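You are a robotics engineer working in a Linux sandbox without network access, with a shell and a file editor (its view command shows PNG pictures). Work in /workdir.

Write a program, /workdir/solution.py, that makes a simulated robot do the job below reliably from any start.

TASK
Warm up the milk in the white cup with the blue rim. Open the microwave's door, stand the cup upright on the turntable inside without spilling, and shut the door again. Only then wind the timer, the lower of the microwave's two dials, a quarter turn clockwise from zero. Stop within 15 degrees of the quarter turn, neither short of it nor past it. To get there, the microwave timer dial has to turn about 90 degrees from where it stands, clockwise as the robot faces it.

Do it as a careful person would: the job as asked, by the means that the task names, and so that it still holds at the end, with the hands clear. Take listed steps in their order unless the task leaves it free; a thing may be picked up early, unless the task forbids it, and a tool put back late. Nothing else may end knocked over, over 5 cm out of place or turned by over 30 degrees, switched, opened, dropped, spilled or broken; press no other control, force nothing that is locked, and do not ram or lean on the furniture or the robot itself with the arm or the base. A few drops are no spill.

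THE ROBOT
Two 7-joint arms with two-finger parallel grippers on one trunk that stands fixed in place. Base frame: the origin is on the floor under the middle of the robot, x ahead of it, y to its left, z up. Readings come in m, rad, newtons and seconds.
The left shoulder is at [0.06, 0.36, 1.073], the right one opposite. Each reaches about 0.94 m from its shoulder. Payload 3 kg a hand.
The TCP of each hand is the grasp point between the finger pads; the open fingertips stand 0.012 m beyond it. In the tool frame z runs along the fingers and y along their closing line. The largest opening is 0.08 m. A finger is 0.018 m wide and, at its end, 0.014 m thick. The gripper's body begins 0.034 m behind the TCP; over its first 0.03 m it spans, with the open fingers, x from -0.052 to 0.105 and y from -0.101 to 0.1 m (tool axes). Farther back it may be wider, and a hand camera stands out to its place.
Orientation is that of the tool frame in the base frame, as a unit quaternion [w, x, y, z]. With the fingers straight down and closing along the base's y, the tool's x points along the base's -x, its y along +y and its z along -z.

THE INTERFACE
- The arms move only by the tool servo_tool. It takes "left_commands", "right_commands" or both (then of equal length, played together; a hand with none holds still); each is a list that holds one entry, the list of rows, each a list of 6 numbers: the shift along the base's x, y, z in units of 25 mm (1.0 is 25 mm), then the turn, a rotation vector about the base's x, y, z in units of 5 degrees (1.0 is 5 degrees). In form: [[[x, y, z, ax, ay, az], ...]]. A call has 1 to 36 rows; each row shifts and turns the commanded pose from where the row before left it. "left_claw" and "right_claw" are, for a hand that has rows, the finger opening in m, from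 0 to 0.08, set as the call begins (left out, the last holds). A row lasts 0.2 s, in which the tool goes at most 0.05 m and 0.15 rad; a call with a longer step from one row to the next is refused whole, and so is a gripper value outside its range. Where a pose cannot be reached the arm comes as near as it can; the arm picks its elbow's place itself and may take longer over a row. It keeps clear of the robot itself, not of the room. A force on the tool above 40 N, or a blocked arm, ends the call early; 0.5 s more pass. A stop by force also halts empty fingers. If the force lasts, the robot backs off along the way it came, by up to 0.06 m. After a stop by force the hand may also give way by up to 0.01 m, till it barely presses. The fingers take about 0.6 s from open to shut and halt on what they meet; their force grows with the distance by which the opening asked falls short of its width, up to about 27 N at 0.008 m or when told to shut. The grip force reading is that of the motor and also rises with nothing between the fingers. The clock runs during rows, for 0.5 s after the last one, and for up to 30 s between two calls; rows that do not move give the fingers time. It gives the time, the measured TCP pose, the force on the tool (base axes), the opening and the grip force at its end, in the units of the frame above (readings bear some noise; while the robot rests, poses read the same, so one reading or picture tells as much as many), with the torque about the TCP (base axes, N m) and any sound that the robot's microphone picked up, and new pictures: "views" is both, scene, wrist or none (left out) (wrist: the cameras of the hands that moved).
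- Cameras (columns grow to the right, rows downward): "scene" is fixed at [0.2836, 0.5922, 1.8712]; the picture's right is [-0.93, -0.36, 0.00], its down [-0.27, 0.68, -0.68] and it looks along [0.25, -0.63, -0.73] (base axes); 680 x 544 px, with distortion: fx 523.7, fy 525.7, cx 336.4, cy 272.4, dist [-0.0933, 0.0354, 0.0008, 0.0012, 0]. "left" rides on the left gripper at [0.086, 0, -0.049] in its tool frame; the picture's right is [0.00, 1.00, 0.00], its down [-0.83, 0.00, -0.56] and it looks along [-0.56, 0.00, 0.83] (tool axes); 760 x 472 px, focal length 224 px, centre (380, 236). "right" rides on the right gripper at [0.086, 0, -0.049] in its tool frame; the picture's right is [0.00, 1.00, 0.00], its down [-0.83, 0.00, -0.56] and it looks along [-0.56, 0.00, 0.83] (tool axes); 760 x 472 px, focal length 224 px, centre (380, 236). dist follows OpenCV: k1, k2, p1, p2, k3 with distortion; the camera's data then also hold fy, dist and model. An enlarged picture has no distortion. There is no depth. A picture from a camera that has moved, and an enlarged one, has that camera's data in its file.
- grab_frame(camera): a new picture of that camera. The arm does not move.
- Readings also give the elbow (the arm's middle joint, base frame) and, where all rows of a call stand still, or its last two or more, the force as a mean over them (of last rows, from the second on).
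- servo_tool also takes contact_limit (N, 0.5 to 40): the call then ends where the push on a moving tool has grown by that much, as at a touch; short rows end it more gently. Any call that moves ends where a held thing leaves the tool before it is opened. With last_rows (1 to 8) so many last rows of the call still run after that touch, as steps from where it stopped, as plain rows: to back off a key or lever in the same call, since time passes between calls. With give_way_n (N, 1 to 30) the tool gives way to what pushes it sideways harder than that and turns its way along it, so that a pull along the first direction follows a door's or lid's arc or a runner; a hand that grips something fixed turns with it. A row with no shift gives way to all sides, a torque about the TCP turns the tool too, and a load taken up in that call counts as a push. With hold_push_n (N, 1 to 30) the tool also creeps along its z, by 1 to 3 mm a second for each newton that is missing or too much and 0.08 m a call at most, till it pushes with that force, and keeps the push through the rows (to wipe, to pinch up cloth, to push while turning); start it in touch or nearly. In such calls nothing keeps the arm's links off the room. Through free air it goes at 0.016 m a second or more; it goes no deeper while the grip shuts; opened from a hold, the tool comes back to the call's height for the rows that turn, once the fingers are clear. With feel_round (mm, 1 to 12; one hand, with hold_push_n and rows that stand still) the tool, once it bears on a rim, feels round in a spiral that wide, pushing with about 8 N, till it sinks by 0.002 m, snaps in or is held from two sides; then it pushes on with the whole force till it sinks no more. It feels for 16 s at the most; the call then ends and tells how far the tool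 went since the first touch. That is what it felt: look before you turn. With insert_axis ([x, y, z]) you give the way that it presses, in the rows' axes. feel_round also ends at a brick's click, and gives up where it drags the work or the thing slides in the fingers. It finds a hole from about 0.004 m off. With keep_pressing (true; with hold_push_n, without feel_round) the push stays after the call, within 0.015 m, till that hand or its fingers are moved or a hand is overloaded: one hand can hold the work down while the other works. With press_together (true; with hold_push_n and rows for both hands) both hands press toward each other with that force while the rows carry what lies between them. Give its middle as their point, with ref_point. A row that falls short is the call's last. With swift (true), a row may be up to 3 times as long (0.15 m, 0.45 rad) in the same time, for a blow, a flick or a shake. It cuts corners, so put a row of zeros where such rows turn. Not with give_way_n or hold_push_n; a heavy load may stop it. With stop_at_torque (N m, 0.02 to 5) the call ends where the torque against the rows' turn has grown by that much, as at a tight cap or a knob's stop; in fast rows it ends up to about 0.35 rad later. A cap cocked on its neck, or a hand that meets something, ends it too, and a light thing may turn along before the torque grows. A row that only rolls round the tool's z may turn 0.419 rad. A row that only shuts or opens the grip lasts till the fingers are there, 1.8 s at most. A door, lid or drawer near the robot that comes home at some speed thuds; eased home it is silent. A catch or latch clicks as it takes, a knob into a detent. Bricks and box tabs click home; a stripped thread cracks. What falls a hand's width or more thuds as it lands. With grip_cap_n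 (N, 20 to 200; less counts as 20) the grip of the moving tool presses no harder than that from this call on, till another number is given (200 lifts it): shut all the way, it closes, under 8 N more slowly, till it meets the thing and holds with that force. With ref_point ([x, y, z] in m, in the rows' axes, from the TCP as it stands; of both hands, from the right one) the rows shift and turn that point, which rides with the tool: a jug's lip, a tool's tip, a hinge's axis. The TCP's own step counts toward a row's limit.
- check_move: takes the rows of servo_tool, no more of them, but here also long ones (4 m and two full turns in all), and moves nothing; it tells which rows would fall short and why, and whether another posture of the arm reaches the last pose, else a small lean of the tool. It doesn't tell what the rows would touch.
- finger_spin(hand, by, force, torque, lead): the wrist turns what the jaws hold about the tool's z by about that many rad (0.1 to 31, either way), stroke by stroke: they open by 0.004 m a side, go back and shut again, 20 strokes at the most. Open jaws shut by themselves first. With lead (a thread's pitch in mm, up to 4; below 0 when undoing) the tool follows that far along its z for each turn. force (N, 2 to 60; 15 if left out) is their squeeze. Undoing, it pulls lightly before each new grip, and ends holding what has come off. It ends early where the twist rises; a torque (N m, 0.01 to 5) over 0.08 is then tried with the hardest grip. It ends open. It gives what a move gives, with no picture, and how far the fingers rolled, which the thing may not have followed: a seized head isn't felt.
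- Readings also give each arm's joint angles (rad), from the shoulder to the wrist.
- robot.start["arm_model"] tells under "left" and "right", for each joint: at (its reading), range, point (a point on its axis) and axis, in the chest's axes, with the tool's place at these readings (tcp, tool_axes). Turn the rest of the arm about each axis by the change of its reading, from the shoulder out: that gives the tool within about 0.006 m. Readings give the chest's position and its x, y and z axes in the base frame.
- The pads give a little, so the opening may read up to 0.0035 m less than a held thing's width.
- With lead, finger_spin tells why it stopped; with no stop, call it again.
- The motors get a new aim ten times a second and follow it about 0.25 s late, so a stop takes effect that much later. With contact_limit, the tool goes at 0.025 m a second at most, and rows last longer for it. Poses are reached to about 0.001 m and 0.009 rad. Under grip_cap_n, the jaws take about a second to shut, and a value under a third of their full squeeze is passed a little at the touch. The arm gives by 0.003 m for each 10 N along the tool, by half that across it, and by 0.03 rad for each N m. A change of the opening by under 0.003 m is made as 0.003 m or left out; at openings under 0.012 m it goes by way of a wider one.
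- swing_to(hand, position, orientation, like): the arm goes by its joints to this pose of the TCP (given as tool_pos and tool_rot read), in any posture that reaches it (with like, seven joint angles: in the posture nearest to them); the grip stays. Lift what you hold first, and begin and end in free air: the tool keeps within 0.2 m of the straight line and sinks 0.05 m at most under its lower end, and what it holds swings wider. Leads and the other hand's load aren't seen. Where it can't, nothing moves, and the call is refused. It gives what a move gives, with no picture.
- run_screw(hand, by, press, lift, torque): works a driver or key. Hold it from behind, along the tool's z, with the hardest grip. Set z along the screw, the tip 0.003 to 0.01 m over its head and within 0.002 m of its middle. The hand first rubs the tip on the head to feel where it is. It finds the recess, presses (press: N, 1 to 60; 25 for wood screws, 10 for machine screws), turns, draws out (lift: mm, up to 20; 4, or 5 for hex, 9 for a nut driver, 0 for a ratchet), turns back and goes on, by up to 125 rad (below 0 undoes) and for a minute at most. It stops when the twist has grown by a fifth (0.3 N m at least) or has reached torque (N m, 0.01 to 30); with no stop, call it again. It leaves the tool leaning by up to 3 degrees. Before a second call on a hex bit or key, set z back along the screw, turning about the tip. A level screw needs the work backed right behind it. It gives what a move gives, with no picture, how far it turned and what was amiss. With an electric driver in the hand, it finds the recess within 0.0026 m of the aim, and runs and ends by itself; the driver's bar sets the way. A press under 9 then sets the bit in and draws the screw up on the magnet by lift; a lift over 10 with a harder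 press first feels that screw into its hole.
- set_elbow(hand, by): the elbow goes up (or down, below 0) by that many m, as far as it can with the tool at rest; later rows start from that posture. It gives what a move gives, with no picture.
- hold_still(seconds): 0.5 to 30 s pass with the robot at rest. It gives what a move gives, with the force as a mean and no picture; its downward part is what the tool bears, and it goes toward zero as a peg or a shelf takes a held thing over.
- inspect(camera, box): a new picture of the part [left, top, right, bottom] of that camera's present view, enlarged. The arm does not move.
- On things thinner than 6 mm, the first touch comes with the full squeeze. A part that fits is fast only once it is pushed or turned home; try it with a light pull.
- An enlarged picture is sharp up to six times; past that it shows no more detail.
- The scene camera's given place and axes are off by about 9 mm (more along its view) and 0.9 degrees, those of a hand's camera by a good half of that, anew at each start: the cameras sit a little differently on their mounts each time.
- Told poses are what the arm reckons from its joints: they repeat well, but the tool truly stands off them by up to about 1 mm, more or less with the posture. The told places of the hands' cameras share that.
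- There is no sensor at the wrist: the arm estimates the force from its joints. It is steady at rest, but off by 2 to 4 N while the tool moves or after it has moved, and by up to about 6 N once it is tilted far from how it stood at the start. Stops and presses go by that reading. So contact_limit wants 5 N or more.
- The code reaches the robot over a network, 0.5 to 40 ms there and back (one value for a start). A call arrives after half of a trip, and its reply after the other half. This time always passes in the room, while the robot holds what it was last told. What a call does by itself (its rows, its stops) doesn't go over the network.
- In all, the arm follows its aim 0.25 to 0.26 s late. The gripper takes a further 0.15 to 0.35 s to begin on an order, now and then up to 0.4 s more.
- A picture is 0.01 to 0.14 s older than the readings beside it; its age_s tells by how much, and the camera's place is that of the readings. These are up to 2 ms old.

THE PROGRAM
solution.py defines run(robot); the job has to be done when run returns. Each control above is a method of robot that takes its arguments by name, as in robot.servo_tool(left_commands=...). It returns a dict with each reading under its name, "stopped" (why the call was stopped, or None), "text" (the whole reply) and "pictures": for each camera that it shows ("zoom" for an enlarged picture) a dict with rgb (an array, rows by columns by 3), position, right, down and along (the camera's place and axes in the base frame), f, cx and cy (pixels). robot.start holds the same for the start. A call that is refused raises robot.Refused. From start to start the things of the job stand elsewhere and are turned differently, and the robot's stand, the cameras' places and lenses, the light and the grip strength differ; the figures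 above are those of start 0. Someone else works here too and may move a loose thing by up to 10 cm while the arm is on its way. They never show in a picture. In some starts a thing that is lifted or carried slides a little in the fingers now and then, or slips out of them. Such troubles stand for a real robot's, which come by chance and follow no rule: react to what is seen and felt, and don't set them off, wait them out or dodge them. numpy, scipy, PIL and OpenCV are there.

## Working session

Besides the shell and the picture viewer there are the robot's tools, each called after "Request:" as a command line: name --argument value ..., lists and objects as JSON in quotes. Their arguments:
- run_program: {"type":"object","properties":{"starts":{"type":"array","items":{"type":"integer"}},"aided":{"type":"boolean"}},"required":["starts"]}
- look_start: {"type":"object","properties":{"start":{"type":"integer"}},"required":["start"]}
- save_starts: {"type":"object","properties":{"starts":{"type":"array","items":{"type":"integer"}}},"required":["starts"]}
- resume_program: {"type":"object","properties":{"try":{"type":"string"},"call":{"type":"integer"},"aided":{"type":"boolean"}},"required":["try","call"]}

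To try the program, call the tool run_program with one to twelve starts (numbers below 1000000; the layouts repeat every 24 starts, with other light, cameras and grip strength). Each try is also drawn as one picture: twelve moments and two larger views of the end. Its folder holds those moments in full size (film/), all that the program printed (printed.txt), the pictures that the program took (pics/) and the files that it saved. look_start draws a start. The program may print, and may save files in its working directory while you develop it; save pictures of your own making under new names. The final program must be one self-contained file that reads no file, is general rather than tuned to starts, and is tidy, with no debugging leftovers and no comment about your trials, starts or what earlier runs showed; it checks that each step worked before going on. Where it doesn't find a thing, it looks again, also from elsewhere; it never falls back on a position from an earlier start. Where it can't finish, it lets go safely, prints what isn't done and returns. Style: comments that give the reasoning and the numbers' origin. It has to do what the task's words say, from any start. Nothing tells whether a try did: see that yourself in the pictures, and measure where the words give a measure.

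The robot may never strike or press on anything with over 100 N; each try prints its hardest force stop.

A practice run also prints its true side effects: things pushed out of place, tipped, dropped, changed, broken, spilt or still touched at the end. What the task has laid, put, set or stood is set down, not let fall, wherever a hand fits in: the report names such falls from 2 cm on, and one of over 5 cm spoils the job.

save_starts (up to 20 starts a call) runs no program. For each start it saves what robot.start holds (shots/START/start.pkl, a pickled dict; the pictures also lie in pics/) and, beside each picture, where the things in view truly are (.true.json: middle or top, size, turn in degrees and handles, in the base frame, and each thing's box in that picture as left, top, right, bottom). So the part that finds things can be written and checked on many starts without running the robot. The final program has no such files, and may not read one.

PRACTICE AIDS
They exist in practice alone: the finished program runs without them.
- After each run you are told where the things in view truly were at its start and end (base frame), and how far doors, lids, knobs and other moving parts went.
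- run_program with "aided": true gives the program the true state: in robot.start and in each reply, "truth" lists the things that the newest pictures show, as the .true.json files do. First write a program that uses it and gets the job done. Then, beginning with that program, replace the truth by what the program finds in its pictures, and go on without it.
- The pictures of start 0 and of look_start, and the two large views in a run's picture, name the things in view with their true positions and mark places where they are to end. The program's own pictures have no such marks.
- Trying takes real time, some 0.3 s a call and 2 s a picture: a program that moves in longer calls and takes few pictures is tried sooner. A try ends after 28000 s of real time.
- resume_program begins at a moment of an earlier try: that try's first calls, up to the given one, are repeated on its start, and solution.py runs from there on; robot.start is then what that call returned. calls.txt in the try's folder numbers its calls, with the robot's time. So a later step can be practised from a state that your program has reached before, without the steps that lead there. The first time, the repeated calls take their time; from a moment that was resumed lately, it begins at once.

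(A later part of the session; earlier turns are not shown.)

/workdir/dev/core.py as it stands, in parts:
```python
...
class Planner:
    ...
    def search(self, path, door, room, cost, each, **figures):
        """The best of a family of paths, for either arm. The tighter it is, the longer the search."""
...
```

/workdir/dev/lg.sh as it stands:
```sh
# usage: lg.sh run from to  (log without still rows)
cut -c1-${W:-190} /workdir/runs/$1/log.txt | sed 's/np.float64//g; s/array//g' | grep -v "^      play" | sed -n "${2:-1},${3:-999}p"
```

```bash
cd /workdir; sh dev/lg.sh 012_start49 18 | grep -v "n 18696"; grep -E "F \[" runs/012_start49/log.txt | python -c "
import sys,re,numpy as np
for x in sys.stdin:
    if np.linalg.norm(eval(re.search(r' F (\[.*?\])',x).group(1)))>10: print(x.rstrip()[:200])"
```

```text
      reach right  t 43.6 [-0.342  0.642  0.918  1.471 -0.377  0.686 -0.241] astray 0.002 cpu 0.0
refit [1.   0.85 1.   1.   1.   0.98 1.  ] [ 0.62    0.2211 -0.0001] 44.83 (([ 1.9,  0.2, -0.1,  1.6,  0.1, -0.1,  2.3, -0.5, -0.1]), (-0.17))
   door seen 97.5 share 0.64 true 98.7
door now 99.0 t 68.8
      reach right  t 73.2 [-0.15   0.307  0.592  1.637  1.445  0.552  1.354] astray 0.001 cpu 0.0
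   view right [(15.0)]
   cup seen [ 0.1114 -0.1544  1.13  ] share 1.00 err [-0.8 -1.8] elev 28 dist 0.30 n 441 true head -139 tilt 0 # 12
      reach right  t 81.3 [ 0.01   0.37   0.888  1.618 -1.595  0.66  -1.614] astray 0.005 cpu 0.0
   view right [(15.0), (-30.0)]
   cup seen [ 0.1097 -0.1538  1.13  ] share 1.00 err [-2.5 -1.2] elev 38 dist 0.24 n 441 true head -139 tilt 0 # 14
found (([ 0.1106, -0.1541,  1.13  ]), (-140.0)) true (([ 0.1122, -0.1526,  1.1301]), -139, 0)
plan carry NONE
plan stage left room 1.99 hold=[45.     0.     0.053  0.003] yaw=0.0 end=10.0 cpu 0.5
      reach right  t 90.4 [-1.159 -0.351 -0.033  2.002 -0.009  1.698 -0.293] astray 0.004 cpu 0.0
      reach left  t 101.6 [ 0.712  0.412 -0.314  1.244 -0.637  1.264 -1.796] astray 0.002 cpu 0.8
   cup seen [ 0.1102 -0.1522  1.13  ] share 1.00 err [-2.   0.4] elev 72 dist 0.17 n 441 true head -139 tilt 0 # 15
   cup seen [ 0.1098 -0.1519  1.13  ] share 1.00 err [-2.4  0.7] elev 74 dist 0.15 n 441 true head -139 tilt 0 # 16
   cup seen [ 0.1104 -0.1522  1.13  ] share 0.97 err [-1.8  0.4] elev 82 dist 0.12 n 441 true head -139 tilt 0 # 17
   cup seen [ 0.1109 -0.1512  1.13  ] share 0.82 err [-1.3  1.4] elev 77 dist 0.09 n 441 true head -139 tilt 0 # 18
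take True
   hold [55.3  3.7] share 1.00 true [53.2  5.3] tilt 0 foot [ 0.1122 -0.1526  1.1301] # 19
   hold [55.3  3.7] share 1.00 true [53.3  4.7] tilt 0 foot [ 0.1122 -0.1526  1.1351] # 20
   hold [55.7  3.6] share 1.00 true [53.7  4.6] tilt 0 foot [ 0.0869 -0.1529  1.1351] # 21
   hold [56.   3.8] share 1.00 true [53.2  4.7] tilt 0 foot [ 0.0865 -0.1792  1.1401] # 22
move_cup False t 124.0
      reach left  t 125.5 [ 1.044  0.614 -0.482  1.065 -0.922  1.398 -1.58 ] astray 0.003 cpu 0.0
   view left [(0.0)]
   cup seen [ 0.0854 -0.1805  1.13  ] share 1.00 err [-1.8 -0.7] elev 43 dist 0.27 n 441 true head -130 tilt 0 # 24
      reach left  t 129.2 [-0.052 -0.155  0.539  2.079 -1.34   0.658 -1.447] astray 0.001 cpu 0.0
   view left [(0.0), (-30.0)]
   cup seen [ 0.0859 -0.1794  1.13  ] share 1.00 err [-1.3  0.5] elev 38 dist 0.25 n 441 true head -130 tilt 0 # 26
found (([ 0.0856, -0.18  ,  1.13  ]), (-130.0)) true (([ 0.0872, -0.1799,  1.1301]), -130, 0)
plan carry NONE
plan stage left room 1.98 hold=[45.     0.     0.053  0.003] yaw=10.0 end=10.0 cpu 0.6
      reach left  t 135.0 [ 0.74   0.785 -0.438  0.656 -0.466  1.592 -1.791] astray 0.005 cpu 0.3
   cup seen [ 0.0852 -0.1799  1.13  ] share 1.00 err [-2. -0.] elev 72 dist 0.17 n 441 true head -130 tilt 0 # 27
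   cup seen [ 0.0853 -0.1794  1.13  ] share 1.00 err [-1.9  0.4] elev 74 dist 0.15 n 441 true head -130 tilt 0 # 28
   cup seen [ 0.0859 -0.1799  1.13  ] share 1.00 err [-1.3 -0. ] elev 83 dist 0.12 n 441 true head -130 tilt 0 # 29
   cup seen [ 0.0865 -0.1798  1.13  ] share 0.62 err [-0.7  0. ] elev 77 dist 0.09 n 441 true head -130 tilt 0 # 30
take True
   hold [55.7  2.6] share 1.00 true [53.2  3.8] tilt 0 foot [ 0.0865 -0.1792  1.1301] # 31
   hold [55.4  2.6] share 1.00 true [52.7  3.3] tilt 0 foot [ 0.0865 -0.1792  1.1351] # 32
   hold [55.3  3.1] share 0.97 true [53.4  3.9] tilt 0 foot [ 0.0858 -0.1799  1.1351] # 33
   hold [55.3  2.8] share 1.00 true [53.3  3.6] tilt 0 foot [ 0.0851 -0.1806  1.1391] # 34
move_cup False t 155.6
      reach left  t 159.9 [ 0.489  0.627  0.475  1.028 -1.457  1.656 -1.506] astray 0.002 cpu 0.3
   view left [(0.0)]
   cup seen [ 0.0842 -0.18    1.13  ] share 1.00 err [-1.6 -0.1] elev 43 dist 0.27 n 441 true head -130 tilt 0 # 36
      reach left  t 164.8 [-0.201 -0.257  0.449  2.194 -1.443  0.178 -1.51 ] astray 0.002 cpu 0.0
   view left [(0.0), (-45.0)]
   cup seen [ 0.0843 -0.1787  1.13  ] share 1.00 err [-1.4  1.2] elev 38 dist 0.25 n 441 true head -130 tilt 0 # 38
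found (([ 0.0843, -0.1793,  1.13  ]), (-130.0)) true (([ 0.0858, -0.1799,  1.1301]), -130, 0)
plan carry NONE
plan stage left room 1.10 hold=[18.     0.     0.046  0.006] yaw=-70.0 end=-50.0 cpu 0.5
      reach left  t 173.8 [ 2.089 -0.38  -1.869  1.745 -2.253 -0.134 -1.306] astray 0.005 cpu 0.5
   cup seen [ 0.0856 -0.179   1.13  ] share 1.00 err [-0.2  0.9] elev 50 dist 0.19 n 441 true head -130 tilt 0 # 39
   cup seen [ 0.0853 -0.1781  1.13  ] share 1.00 err [-0.4  1.8] elev 39 dist 0.14 n 441 true head -130 tilt 0 # 40
   cup seen [ 0.0856 -0.1782  1.13  ] share 0.93 err [-0.2  1.6] elev 48 dist 0.12 n 441 true head -130 tilt 0 # 41
   cup seen [ 0.0868 -0.1792  1.13  ] share 0.78 err [1.  0.7] elev 69 dist 0.09 n 441 true head -130 tilt 0 # 42
take True
   hold [48.1  7.2] share 0.95 true [46.2  7.9] tilt 0 foot [ 0.0858 -0.1799  1.1301] # 43
   hold [47.9  7.5] share 0.93 true [46.2  8.3] tilt 0 foot [ 0.0851 -0.1806  1.1361] # 44
   hold [47.8  7.3] share 0.93 true [46.6  7.9] tilt 0 foot [ 0.0858 -0.1799  1.1351] # 45
   hold [48.2  8. ] share 1.00 true [46.3  8.1] tilt 0 foot [ 0.0866 -0.1813  1.1391] # 46
move_cup False t 198.1
      reach left  t 203.0 [ 0.983  0.199 -0.344  1.621 -1.187  1.094 -1.494] astray 0.002 cpu 0.0
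   view left [(-15.0)]
   cup seen [ 0.0863 -0.1808  1.13  ] share 1.00 err [-0.3  0.5] elev 44 dist 0.26 n 441 true head -110 tilt 0 # 48
      reach left  t 206.6 [ 0.951  0.99  -0.445  0.6   -0.962  1.749 -1.553] astray 0.007 cpu 0.0
   view left [(-15.0), (15.0)]
   cup seen [ 0.0837 -0.1818  1.13  ] share 1.00 err [-2.9 -0.4] elev 30 dist 0.25 n 441 true head -110 tilt 0 # 50
found (([ 0.085 , -0.1813,  1.13  ]), (-110.0)) true (([ 0.0866, -0.1813,  1.1301]), -110, 0)
plan carry right room 0.46 hold=[26.     0.     0.043  0.008] yaw=-45.0 spot=[ 0.115 -0.181  0.912] spot_yaw=-10.0 gate_yaw=-10.0 cpu 0.2
      reach left  t 218.6 [-1.157 -0.351 -0.033  2.    -0.007  1.698 -0.293] astray 0.004 cpu 0.9
      reach right  t 224.6 [ 0.264  0.641  0.791  1.215 -1.55   1.014 -1.724] astray 0.007 cpu 0.0
   cup seen [ 0.0855 -0.181   1.13  ] share 1.00 err [-1.1  0.3] elev 53 dist 0.18 n 441 true head -110 tilt 0 # 51
   cup seen [ 0.0851 -0.1812  1.13  ] share 0.97 err [-1.5  0.1] elev 42 dist 0.13 n 441 true head -110 tilt 0 # 52
   cup seen [ 0.0856 -0.1806  1.13  ] share 0.78 err [-1.1  0.7] elev 53 dist 0.10 n 441 true head -110 tilt 0 # 53
   cup seen [ 0.0865 -0.1828  1.13  ] share 0.53 err [-0.1 -1.4] elev 77 dist 0.08 n 441 true head -110 tilt 0 # 54
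take True
   hold [45.3  9.3] share 0.95 true [42.8  8.5] tilt 0 foot [ 0.0859 -0.1806  1.1301] # 55
   hold [45.3  9.2] share 0.95 true [42.9  9.1] tilt 0 foot [ 0.0873 -0.1806  1.1351] # 56
   hold [45.3  9.2] share 0.95 true [42.3  9. ] tilt 0 foot [ 0.0873 -0.1806  1.1361] # 57
   hold [45.4  9. ] share 0.97 true [42.6  8.5] tilt 0 foot [ 0.0863 -0.2198  1.1401] # 58
   hold [45.9  9.1] share 0.90 true [44.   8.8] tilt 0 foot [-0.058  -0.2188  1.1381] # 59
   hold [46.2  9.3] share 0.95 true [43.6  8.9] tilt 0 foot [-0.058  -0.2188  0.9241] # 60
   hold [46.5  9. ] share 0.93 true [43.3  8.8] tilt 0 foot [ 0.0042 -0.1946  0.9241] # 61
   hold [45.9  8.9] share 0.88 true [43.5  9.2] tilt 0 foot [ 0.0678 -0.1704  0.9241] # 62
   hold [45.5  9.2] share 0.88 true [42.7  9. ] tilt 0 foot [ 0.1173 -0.1801  0.9241] # 63
   cup seen [ 0.1153 -0.1817  0.912 ] share 0.78 err [-2.  -1.6] elev 55 dist 0.11 n 7200 true head -75 tilt 0 # 64
   cup seen [ 0.1165 -0.1816  0.912 ] share 0.68 err [-0.8 -1.5] elev 54 dist 0.11 n 441 true head -75 tilt 0 # 65
move_cup True t 273.0
plan door right room 1.48 hold=[-0.037 -0.317  1.07   0.    55.     0.     0.012] slants=[-15. -15.] end=0.0 cpu 0.3
      reach right  t 279.9 [ 0.969  0.229  0.279  1.611 -0.445  1.798 -0.674] astray 0.001 cpu 0.6
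   door seen 0.4 share 0.90 true -0.0
door now 0.0 t 307.0
plan dial right room 1.40 pitch=0.0 begin=-26.0 cpu 0.2
      reach right  t 316.2 [-0.014  0.801  0.267  1.543  2.285  0.833 -0.016] astray 0.002 cpu 0.9
   dial seen 0.0 contrast 4.41 true 0.0
   dial seen 48.0 contrast 8.29 true 47.6
   dial seen 91.0 contrast 12.94 true 90.9
      reach right  t 363.5 [-1.145 -0.351 -0.045  1.998 -0.01   1.7   -0.286] astray 0.006 cpu 0.0
The milk is in the microwave, the door is shut and the timer is wound.
      play 36 t 61.5 right [-0.3116  0.0867  1.0713] F [-9.1, -9.3, 7.9] T [-0.17, -0.06, -0.81] gap 0.0157 22.1
      play 9 t 299.8 right [-0.0416 -0.316   1.0706] F [-26.0, -11.7, 0.4] T [-0.28, 0.15, 0.09] gap 0.0136 22.3  ['heard: click']
```

```bash
cd /workdir; grep -n "" runs/012_start58/calls.txt | awk '$2>128 && $2<150' | head -30
```

```text
79:79 128.4 s servo_tool
80:80 129.9 s servo_tool
81:81 131.0 s swing_to
82:82 131.0 s inspect
83:83 131.2 s inspect
84:84 133.0 s swing_to
85:85 134.6 s swing_to
86:86 134.6 s inspect
87:87 134.8 s inspect
88:88 137.7 s swing_to
89:89 139.3 s swing_to
90:90 140.9 s swing_to
91:91 142.1 s swing_to
92:92 142.8 s swing_to
93:93 143.6 s swing_to
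94:94 144.3 s swing_to
95:95 145.6 s swing_to
96:96 146.5 s swing_to
97:97 148.4 s swing_to
98:98 149.2 s swing_to
99:99 149.9 s swing_to
```

```bash
cd /workdir && wc -l src/*.py && cat src/00_head.py src/10_base.py src/20_shapes.py src/30_arm.py
```

```text
    6 src/00_head.py
   70 src/10_base.py
  136 src/20_shapes.py
  101 src/30_arm.py
  417 src/40_plan.py
  117 src/50_moves.py
  179 src/60_sight.py
  136 src/62_cup.py
  343 src/70_job.py
 1505 total
"""Warm up the milk: open the microwave, stand the cup on its turntable, shut it, wind the timer.

The program fits a wire model of the microwave to pictures from both hand cameras, which also
tells how those cameras sit on their mounts. Every motion is then tried on a model of the arms
and the furniture before it is made, and every step is checked by eye or by feel.
"""
import cv2
import numpy as np
from scipy.ndimage import gaussian_filter1d, uniform_filter1d
from scipy.optimize import least_squares
from scipy.spatial.transform import Rotation

rad, deg = np.radians, np.degrees
HANDS = ("left", "right")
UP = np.array([0.0, 0.0, 1.0])


class Stuck(Exception):
    """A step cannot be done; the text says why."""


def turn(axis, angle):
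    """Rotation matrices about the x, y or z axis, for one angle (rad) or an array of them."""
    i, j = {"x": (1, 2), "y": (2, 0), "z": (0, 1)}[axis]
    m = np.broadcast_to(np.eye(3), np.shape(angle) + (3, 3)).copy()
    m[..., i, i] = m[..., j, j] = np.cos(angle)
    m[..., j, i] = np.sin(angle)
    m[..., i, j] = -np.sin(angle)
    return m


def apply(m, v):
    return (m @ np.asarray(v, float)[..., None])[..., 0]


def inverse(m):
    return np.swapaxes(m, -1, -2)


def rotvec(m):
    return Rotation.from_matrix(m.reshape(-1, 3, 3)).as_rotvec().reshape(m.shape[:-1])


def matrix(v):
    return Rotation.from_rotvec(np.reshape(v, (-1, 3))).as_matrix().reshape(np.shape(v) + (3,))


def wrap(degrees):
    return (degrees + 180.0) % 360.0 - 180.0


def grid(*axes):
    """All combinations of the given values, one a row."""
    return np.stack(np.meshgrid(*axes, indexing="ij"), -1).reshape(-1, len(axes)).astype(float)


def aim(yaw, pitch, roll=0.0):
    """Tool orientation, in degrees: fingers along yaw, tipped down by pitch, closing level.
    Roll 0 has the camera on top of the hand, roll 180 under it."""
    level = np.array([[0.0, 0.0, 1.0], [0.0, -1.0, 0.0], [1.0, 0.0, 0.0]])
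    return turn("z", rad(yaw)) @ turn("y", rad(pitch)) @ level @ turn("z", rad(roll))


def line(p0, r0, p1, r1, n):
    """n poses that lead evenly from one pose to another, the first one left out."""
    t = np.arange(1, n + 1).reshape((n,) + (1,) * np.ndim(p0)) / n
    return p0 + t * (p1 - p0), matrix(t * rotvec(r1 @ inverse(r0))) @ r0


def through(poses, steps):
    """A path through several poses, with steps[i] poses on the i-th leg."""
    legs = [(poses[0][0][None], poses[0][1][None])]
    legs += [line(*a, *b, n) for a, b, n in zip(poses, poses[1:], steps)]
    return np.concatenate([p for p, _ in legs]), np.concatenate([r for _, r in legs])


# ---------------------------------------------------------------------------------------------
# The things' own measures (m), triangulated from enlarged hand-camera pictures.
# Oven frame: the origin is on the floor under the door's hinge; x leads into the microwave,
# y to the left as one faces it, z up. The shut door's outer face is the plane x = 0.
# ---------------------------------------------------------------------------------------------
ROOF_Z = 1.130
BAR = np.array([-0.038, -0.317])          # the door's upright handle bar
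BAR_WIDTH, BAR_TOP = 0.012, 1.086
DOOR_WIDTH = 0.028                        # its thickness
TIMER = np.array([0.0, -0.402, 0.957])    # the lower dial's axis where it leaves the panel
DIAL_WIDTH = 0.038
PLATE = np.array([0.180, -0.181, 0.912])  # middle of the turntable's top
ON_PLATE = 0.09                           # this near its middle a cup is 1 cm inside its 0.135 m radius
CEILING_Z, COUNTER_Z = 1.100, 0.865
CUP_RADIUS, CUP_HEIGHT = 0.034, 0.060
# The middle line of the cup's handle, as (distance from the cup's axis, height); it is 8 mm thick.
HANDLE = np.array([(0.035, 0.0495), (0.043, 0.0502), (0.051, 0.0493), (0.058, 0.0452), (0.061, 0.038),
                   (0.0595, 0.031), (0.055, 0.0255), (0.048, 0.0205), (0.041, 0.0175), (0.035, 0.016)])
HANDLE_RADIUS = 0.004

# Obstacles as boxes: x from, to, y from, to, z from, to.
FIXED = np.array([
    (0.028, 0.37, -0.456, 0.000, CEILING_Z, ROOF_Z),   # roof
    (0.028, 0.37, -0.456, 0.000, 0.865, 0.900),    # cavity floor
    (0.028, 0.37, -0.031, 0.000, 0.865, ROOF_Z),   # left wall
    (0.028, 0.37, -0.456, -0.331, 0.865, ROOF_Z),  # right wall and works
    (0.000, 0.03, -0.456, -0.345, 0.865, ROOF_Z),  # control panel
    (0.325, 0.37, -0.456, 0.000, 0.865, ROOF_Z),   # back wall
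    (0.045, 0.32, -0.316, -0.046, 0.865, 0.912),   # turntable
    (-0.036, 0.0, -0.426, -0.378, 1.030, 1.078),   # power dial
    (-0.150, 0.50, -1.450, 0.070, 0.000, 0.866),   # the dresser's lower part
    (0.194, 0.50, -1.450, 0.045, 1.213, 2.300),    # spice drawers
    (0.203, 0.50, -1.450, 0.060, 1.196, 2.300),    # their shelf
    (0.088, 0.50, -1.450, 0.070, 1.395, 2.300),    # cupboard
    (0.050, 0.10, -1.450, 0.070, 1.440, 1.560),    # its knobs
    (0.200, 0.50, 0.030, 0.070, 0.865, 1.400),     # the dresser's side
    (0.050, 0.50, -0.950, -0.460, 0.865, 0.940),   # things that lie on the counter
    (-0.080, 0.50, -1.450, -0.950, 0.865, 1.400),  # tall things at its far end
    (0.000, 0.60, 0.300, 1.500, 0.000, 1.020),     # rack beside the dresser
    (0.400, 0.60, -2.000, 2.000, 0.000, 2.300),    # wall
    (0.167, 0.20, -1.450, -0.017, 1.324, 1.346),   # upper row of drawer knobs
] + [(0.167, 0.20, y - 0.010, y + 0.010, 1.228, 1.250) for y in -0.027 - 0.122 * np.arange(5)])
TIMER_BOX = np.array([(-0.034, 0.0, -0.421, -0.383, 0.938, 0.976)])
DOOR_BOX = np.array([(0.0, DOOR_WIDTH, -0.344, 0.0, 0.876, 1.127)])
BAR_BOX = np.array([(-0.044, 0.0, -0.323, -0.311, 0.916, BAR_TOP)])
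# All that a cup on the roof may take up, wherever someone puts it; its handle can overhang.
CUP_ZONE = np.array([(-0.012, 0.37, -0.50, 0.04, ROOF_Z, 1.192)])

# The hand in its tool frame, as boxes: the figures of the robot's description, completed from
# pictures that one hand took of the other.
HAND_BOXES = np.array([
    (-0.019, 0.019, -0.101, 0.101, -0.110, -0.034),   # body
    (-0.052, -0.019, -0.016, 0.016, -0.080, -0.044),  # block opposite the camera
    (0.019, 0.080, -0.006, 0.006, -0.098, -0.064),    # the camera's stalk
])
CAMERA_CORNERS = np.array([(x, y, z) for y in (-0.013, 0, 0.013) for x, z in (
    (0.091, -0.049), (0.100, -0.058), (0.108, -0.067), (0.090, -0.083), (0.074, -0.064))])
CAMERA_AT = np.array([0.086, 0.0, -0.049])
CAMERA_LOOKS = np.array([-0.563, 0.0, 0.826])
FULL_OPEN = 0.08


def finger_boxes(gap):
    """Both fingers at this opening: a 14 mm tip on a root that stands 12 mm farther out."""
    y = gap / 2
    return np.array([box for s in (1, -1) for box in (
        (-0.009, 0.009, *sorted((s * y, s * (y + 0.015))), -0.010, 0.012),
        (-0.010, 0.010, *sorted((s * (y + 0.004), s * (y + 0.026))), -0.034, -0.010))])


def box_distance(points, boxes):
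    """Distance from each point to the nearest box; inside a box it is negative."""
    points = points.astype(np.float32)
    x, y, z = (np.ascontiguousarray(points[..., k]) for k in range(3))
    best = np.full(x.shape, 9.0, np.float32)
    for x0, x1, y0, y1, z0, z1 in boxes.astype(np.float32):
        a, b, c = np.maximum(x0 - x, x - x1), np.maximum(y0 - y, y - y1), np.maximum(z0 - z, z - z1)
        inside = np.minimum(np.maximum(np.maximum(a, b), c), 0)
        outside = np.sqrt(np.maximum(a, 0) ** 2 + np.maximum(b, 0) ** 2 + np.maximum(c, 0) ** 2)
        np.minimum(best, inside + outside, out=best)
    return best


def skin(boxes, spacing=0.02):
    """Points on the boxes' faces; the spacing is that of the smallest obstacle, a drawer knob."""
    out = []
    for box in boxes.reshape(-1, 3, 2):
        g = grid(*(np.linspace(a, b, int(np.ceil((b - a) / spacing - 0.1)) + 1) for a, b in box))
        out.append(g[(np.isclose(g, box[:, 0]) | np.isclose(g, box[:, 1])).any(1)])
    return np.concatenate(out)


def hand_skin(gap):
    return np.concatenate([skin(HAND_BOXES), skin(finger_boxes(gap)), CAMERA_CORNERS])


def ring(radius, z, n):
    a = np.arange(n) * 2 * np.pi / n
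    return np.stack([radius * np.cos(a), radius * np.sin(a), np.full(n, z)], 1)


def handle_line(heading):
    """The middle line of the cup's handle from the cup's foot, for headings in degrees."""
    flat = np.insert(HANDLE, 1, 0.0, axis=1)
    return flat @ inverse(turn("z", rad(heading)))


class Oven:
    """Where the microwave stands in the base frame, and how far its door is open (degrees)."""

    def __init__(self, x, y, z, yaw):
        self.origin, self.yaw, self.door = np.array([x, y, z]), yaw, 0.0
        self.axes = turn("z", rad(yaw))

    def to_base(self, points):
        return points @ self.axes.T + self.origin

    def to_oven(self, points):
        return (points - self.origin) @ self.axes

    def pose(self, p, r):
        """A pose of the oven frame, in the base frame."""
        return self.to_base(p), self.axes @ r


def door_axes(angle):
    """The door swings clockwise as seen from above."""
    return turn("z", -rad(angle))


def room_distance(points, door, more=TIMER_BOX):
    """Distance from sets of points (..., n, 3) of the oven frame to the furniture and more boxes."""
    return np.minimum(box_distance(points, np.concatenate([FIXED, more])),
                      box_distance(points @ door_axes(door), np.concatenate([DOOR_BOX, BAR_BOX])))


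# ---------------------------------------------------------------------------------------------
# The arms. The robot keeps clear of itself but not of the room, so every motion is tried on
# this model first.
# ---------------------------------------------------------------------------------------------
# From each joint to the next with all readings zero, as robot.start["arm_model"] gives it.
# The joints turn about z and y by turns; the left arm is the right one's mirror image.
LINKS = np.array([(0, 0, 0), (0, 0, 0), (0, 0, 0.316), (0.0825, 0, 0), (-0.0825, 0, 0.384),
                  (0, 0, 0), (-0.088, 0, 0), (0, 0, 0.207)])
# Balls (x, y, z, radius) that cover each link of the right arm in its joint's frame; the last
# set is in the tool frame.
BALLS = [
    [(0, 0, -0.28, 0.10), (0, 0, -0.19, 0.07), (0, -0.02, -0.10, 0.065), (0, -0.07, 0, 0.065)],
    [(0, 0.07, 0, 0.065), (0, 0.03, 0.075, 0.065), (0, 0, 0.14, 0.06), (0, 0, 0.195, 0.06)],
    [(0, 0, -0.07, 0.06), (0.04, 0.03, -0.035, 0.06), (0.0825, 0.055, 0, 0.062)],
    [(0, -0.055, 0, 0.062), (-0.04, -0.03, 0.035, 0.06), (-0.0825, 0, 0.075, 0.06),
     (-0.0825, 0, 0.12, 0.058)],
    [(0, 0, -0.22, 0.058), (0, 0.03, -0.185, 0.055), (0, 0.06, -0.145, 0.046), (0, 0.08, -0.105, 0.042),
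     (0, 0.085, -0.07, 0.042), (0, 0.085, -0.035, 0.044), (0, 0.082, 0, 0.052), (0, 0.045, 0, 0.05)],
    [(0, -0.005, 0, 0.052), (-0.045, -0.005, -0.005, 0.055), (-0.088, 0, -0.042, 0.049),
     (-0.088, 0, -0.01, 0.047), (-0.088, 0, 0.018, 0.046)],
    [(0, 0, -0.165, 0.046), (0, 0, -0.145, 0.046), (0, 0, -0.125, 0.046), (0, -0.05, -0.128, 0.03),
     (0, -0.072, -0.124, 0.024), (0, 0.06, -0.122, 0.014), (0, 0.09, -0.12, 0.016)],
]
# A rough cover of the open hand, for moves through free air.
HAND_BALLS = ([(0, y, z, 0.031) for y in np.linspace(-0.082, 0.082, 6) for z in (-0.052, -0.09)]
              + [(0.09, 0, -0.066, 0.023), (0.05, 0, -0.08, 0.02), (-0.036, 0, -0.062, 0.028)]
              + [(0, y, z, 0.018) for y in (-0.052, 0, 0.052) for z in (0.0, -0.022)])
# The robot's own plinth and the post between its arms, in the base frame.
STAND = np.array([(-0.20, 0.20, -0.52, 0.52, 0.0, 0.745), (-0.21, -0.14, -0.035, 0.035, 0.0, 2.0)])


class Arm:
    def __init__(self, side, start):
        model = start["arm_model"][side]
        self.side = side
        self.mirror = np.sign(model["axis"][0][2])
        self.shoulder = np.add(start["chest position"], model["point"][0])
        self.low, self.high = np.array(model["range"]).T
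        flip = np.array([1, self.mirror, 1, 1])
        self.balls = [np.array(b, float) * flip for b in BALLS]
        self.hand_balls = np.array(HAND_BALLS)

    def frames(self, q):
        """Places (..., 8, 3) and axes (..., 8, 3, 3) of the seven joints and the tool."""
        p, r = np.broadcast_to(self.shoulder, q.shape[:-1] + (3,)), np.eye(3)
        places, axes = [], []
        for i, link in enumerate(LINKS):
            p = p + r @ link
            if i < 7:
                r = r @ (turn("y", q[..., i]) if i % 2 else turn("z", self.mirror * q[..., i]))
            places.append(p)
            axes.append(r)
        return np.stack(places, -2), np.stack(axes, -3)

    def tool(self, q):
        places, axes = self.frames(q)
        return places[..., 7, :], axes[..., 7, :, :]

    def solve(self, q, p, r, rounds):
        """Joint angles for a tool pose by least-motion steps from q, and the error left (m;
        0.3 m of lever for a turn). The robot's own servo moves its elbow in this way too."""
        for k in range(rounds + 1):
            places, axes = self.frames(q)
            error = np.concatenate([p - places[..., 7, :],
                                    0.3 * rotvec(r @ inverse(axes[..., 7, :, :]))], -1)
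            if k == rounds:
                return q, np.linalg.norm(error, axis=-1)
            spin = np.stack([axes[..., i, :, 1] if i % 2 else self.mirror * axes[..., i, :, 2]
                             for i in range(7)], -2)
            jt = np.concatenate([np.cross(spin, places[..., 7:, :] - places[..., :7, :]), 0.3 * spin], -1)
            dq = apply(jt, np.linalg.solve(inverse(jt) @ jt + 2e-4 * np.eye(6), error[..., None])[..., 0])
            dq *= np.minimum(1, 0.4 / (np.abs(dq).max(-1, keepdims=True) + 1e-9))
            q = np.clip(q + dq, self.low, self.high)

    def slack(self, q):
        """How far (rad) the nearest joint is from the end of its range."""
        return np.minimum(q - self.low, self.high - q).min(-1)

    def postures(self, p, r, each, rng):
        """Ways to reach the poses (n, ...), from random beginnings: pose numbers and joints."""
        index = np.repeat(np.arange(len(p)), each)
        q = rng.uniform(self.low, self.high, (len(index), 7))
        q[:, :4] = rng.uniform((-1.6, -1.0, -1.6, 0.8), (1.6, 1.5, 1.6, 2.8), (len(index), 4))
        q, error = self.solve(q, p[index], r[index], 22)
        good = (error < 5e-4) & (self.slack(q) > 0.05)
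        return index[good], q[good]

    def cover(self, q, hand=False):
        """Middles (..., n, 3) and radii of the balls round the arm."""
        places, axes = self.frames(q)
        sets = list(zip((0, 1, 2, 3, 4, 5, 7), self.balls)) + ([(7, self.hand_balls)] if hand else [])
        middles = [places[..., i, None, :] + b[:, :3] @ inverse(axes[..., i, :, :]) for i, b in sets]
        return np.concatenate(middles, -2), np.concatenate([b[:, 3] for _, b in sets])


def ball_gap(a, ra, b, rb):
    """The least gap between two sets of balls."""
    square = (a ** 2).sum(-1)[..., :, None] + (b ** 2).sum(-1)[..., None, :] - 2 * a @ inverse(b)
    return (np.sqrt(np.maximum(square, 0)) - ra[:, None] - rb).min((-1, -2))
```

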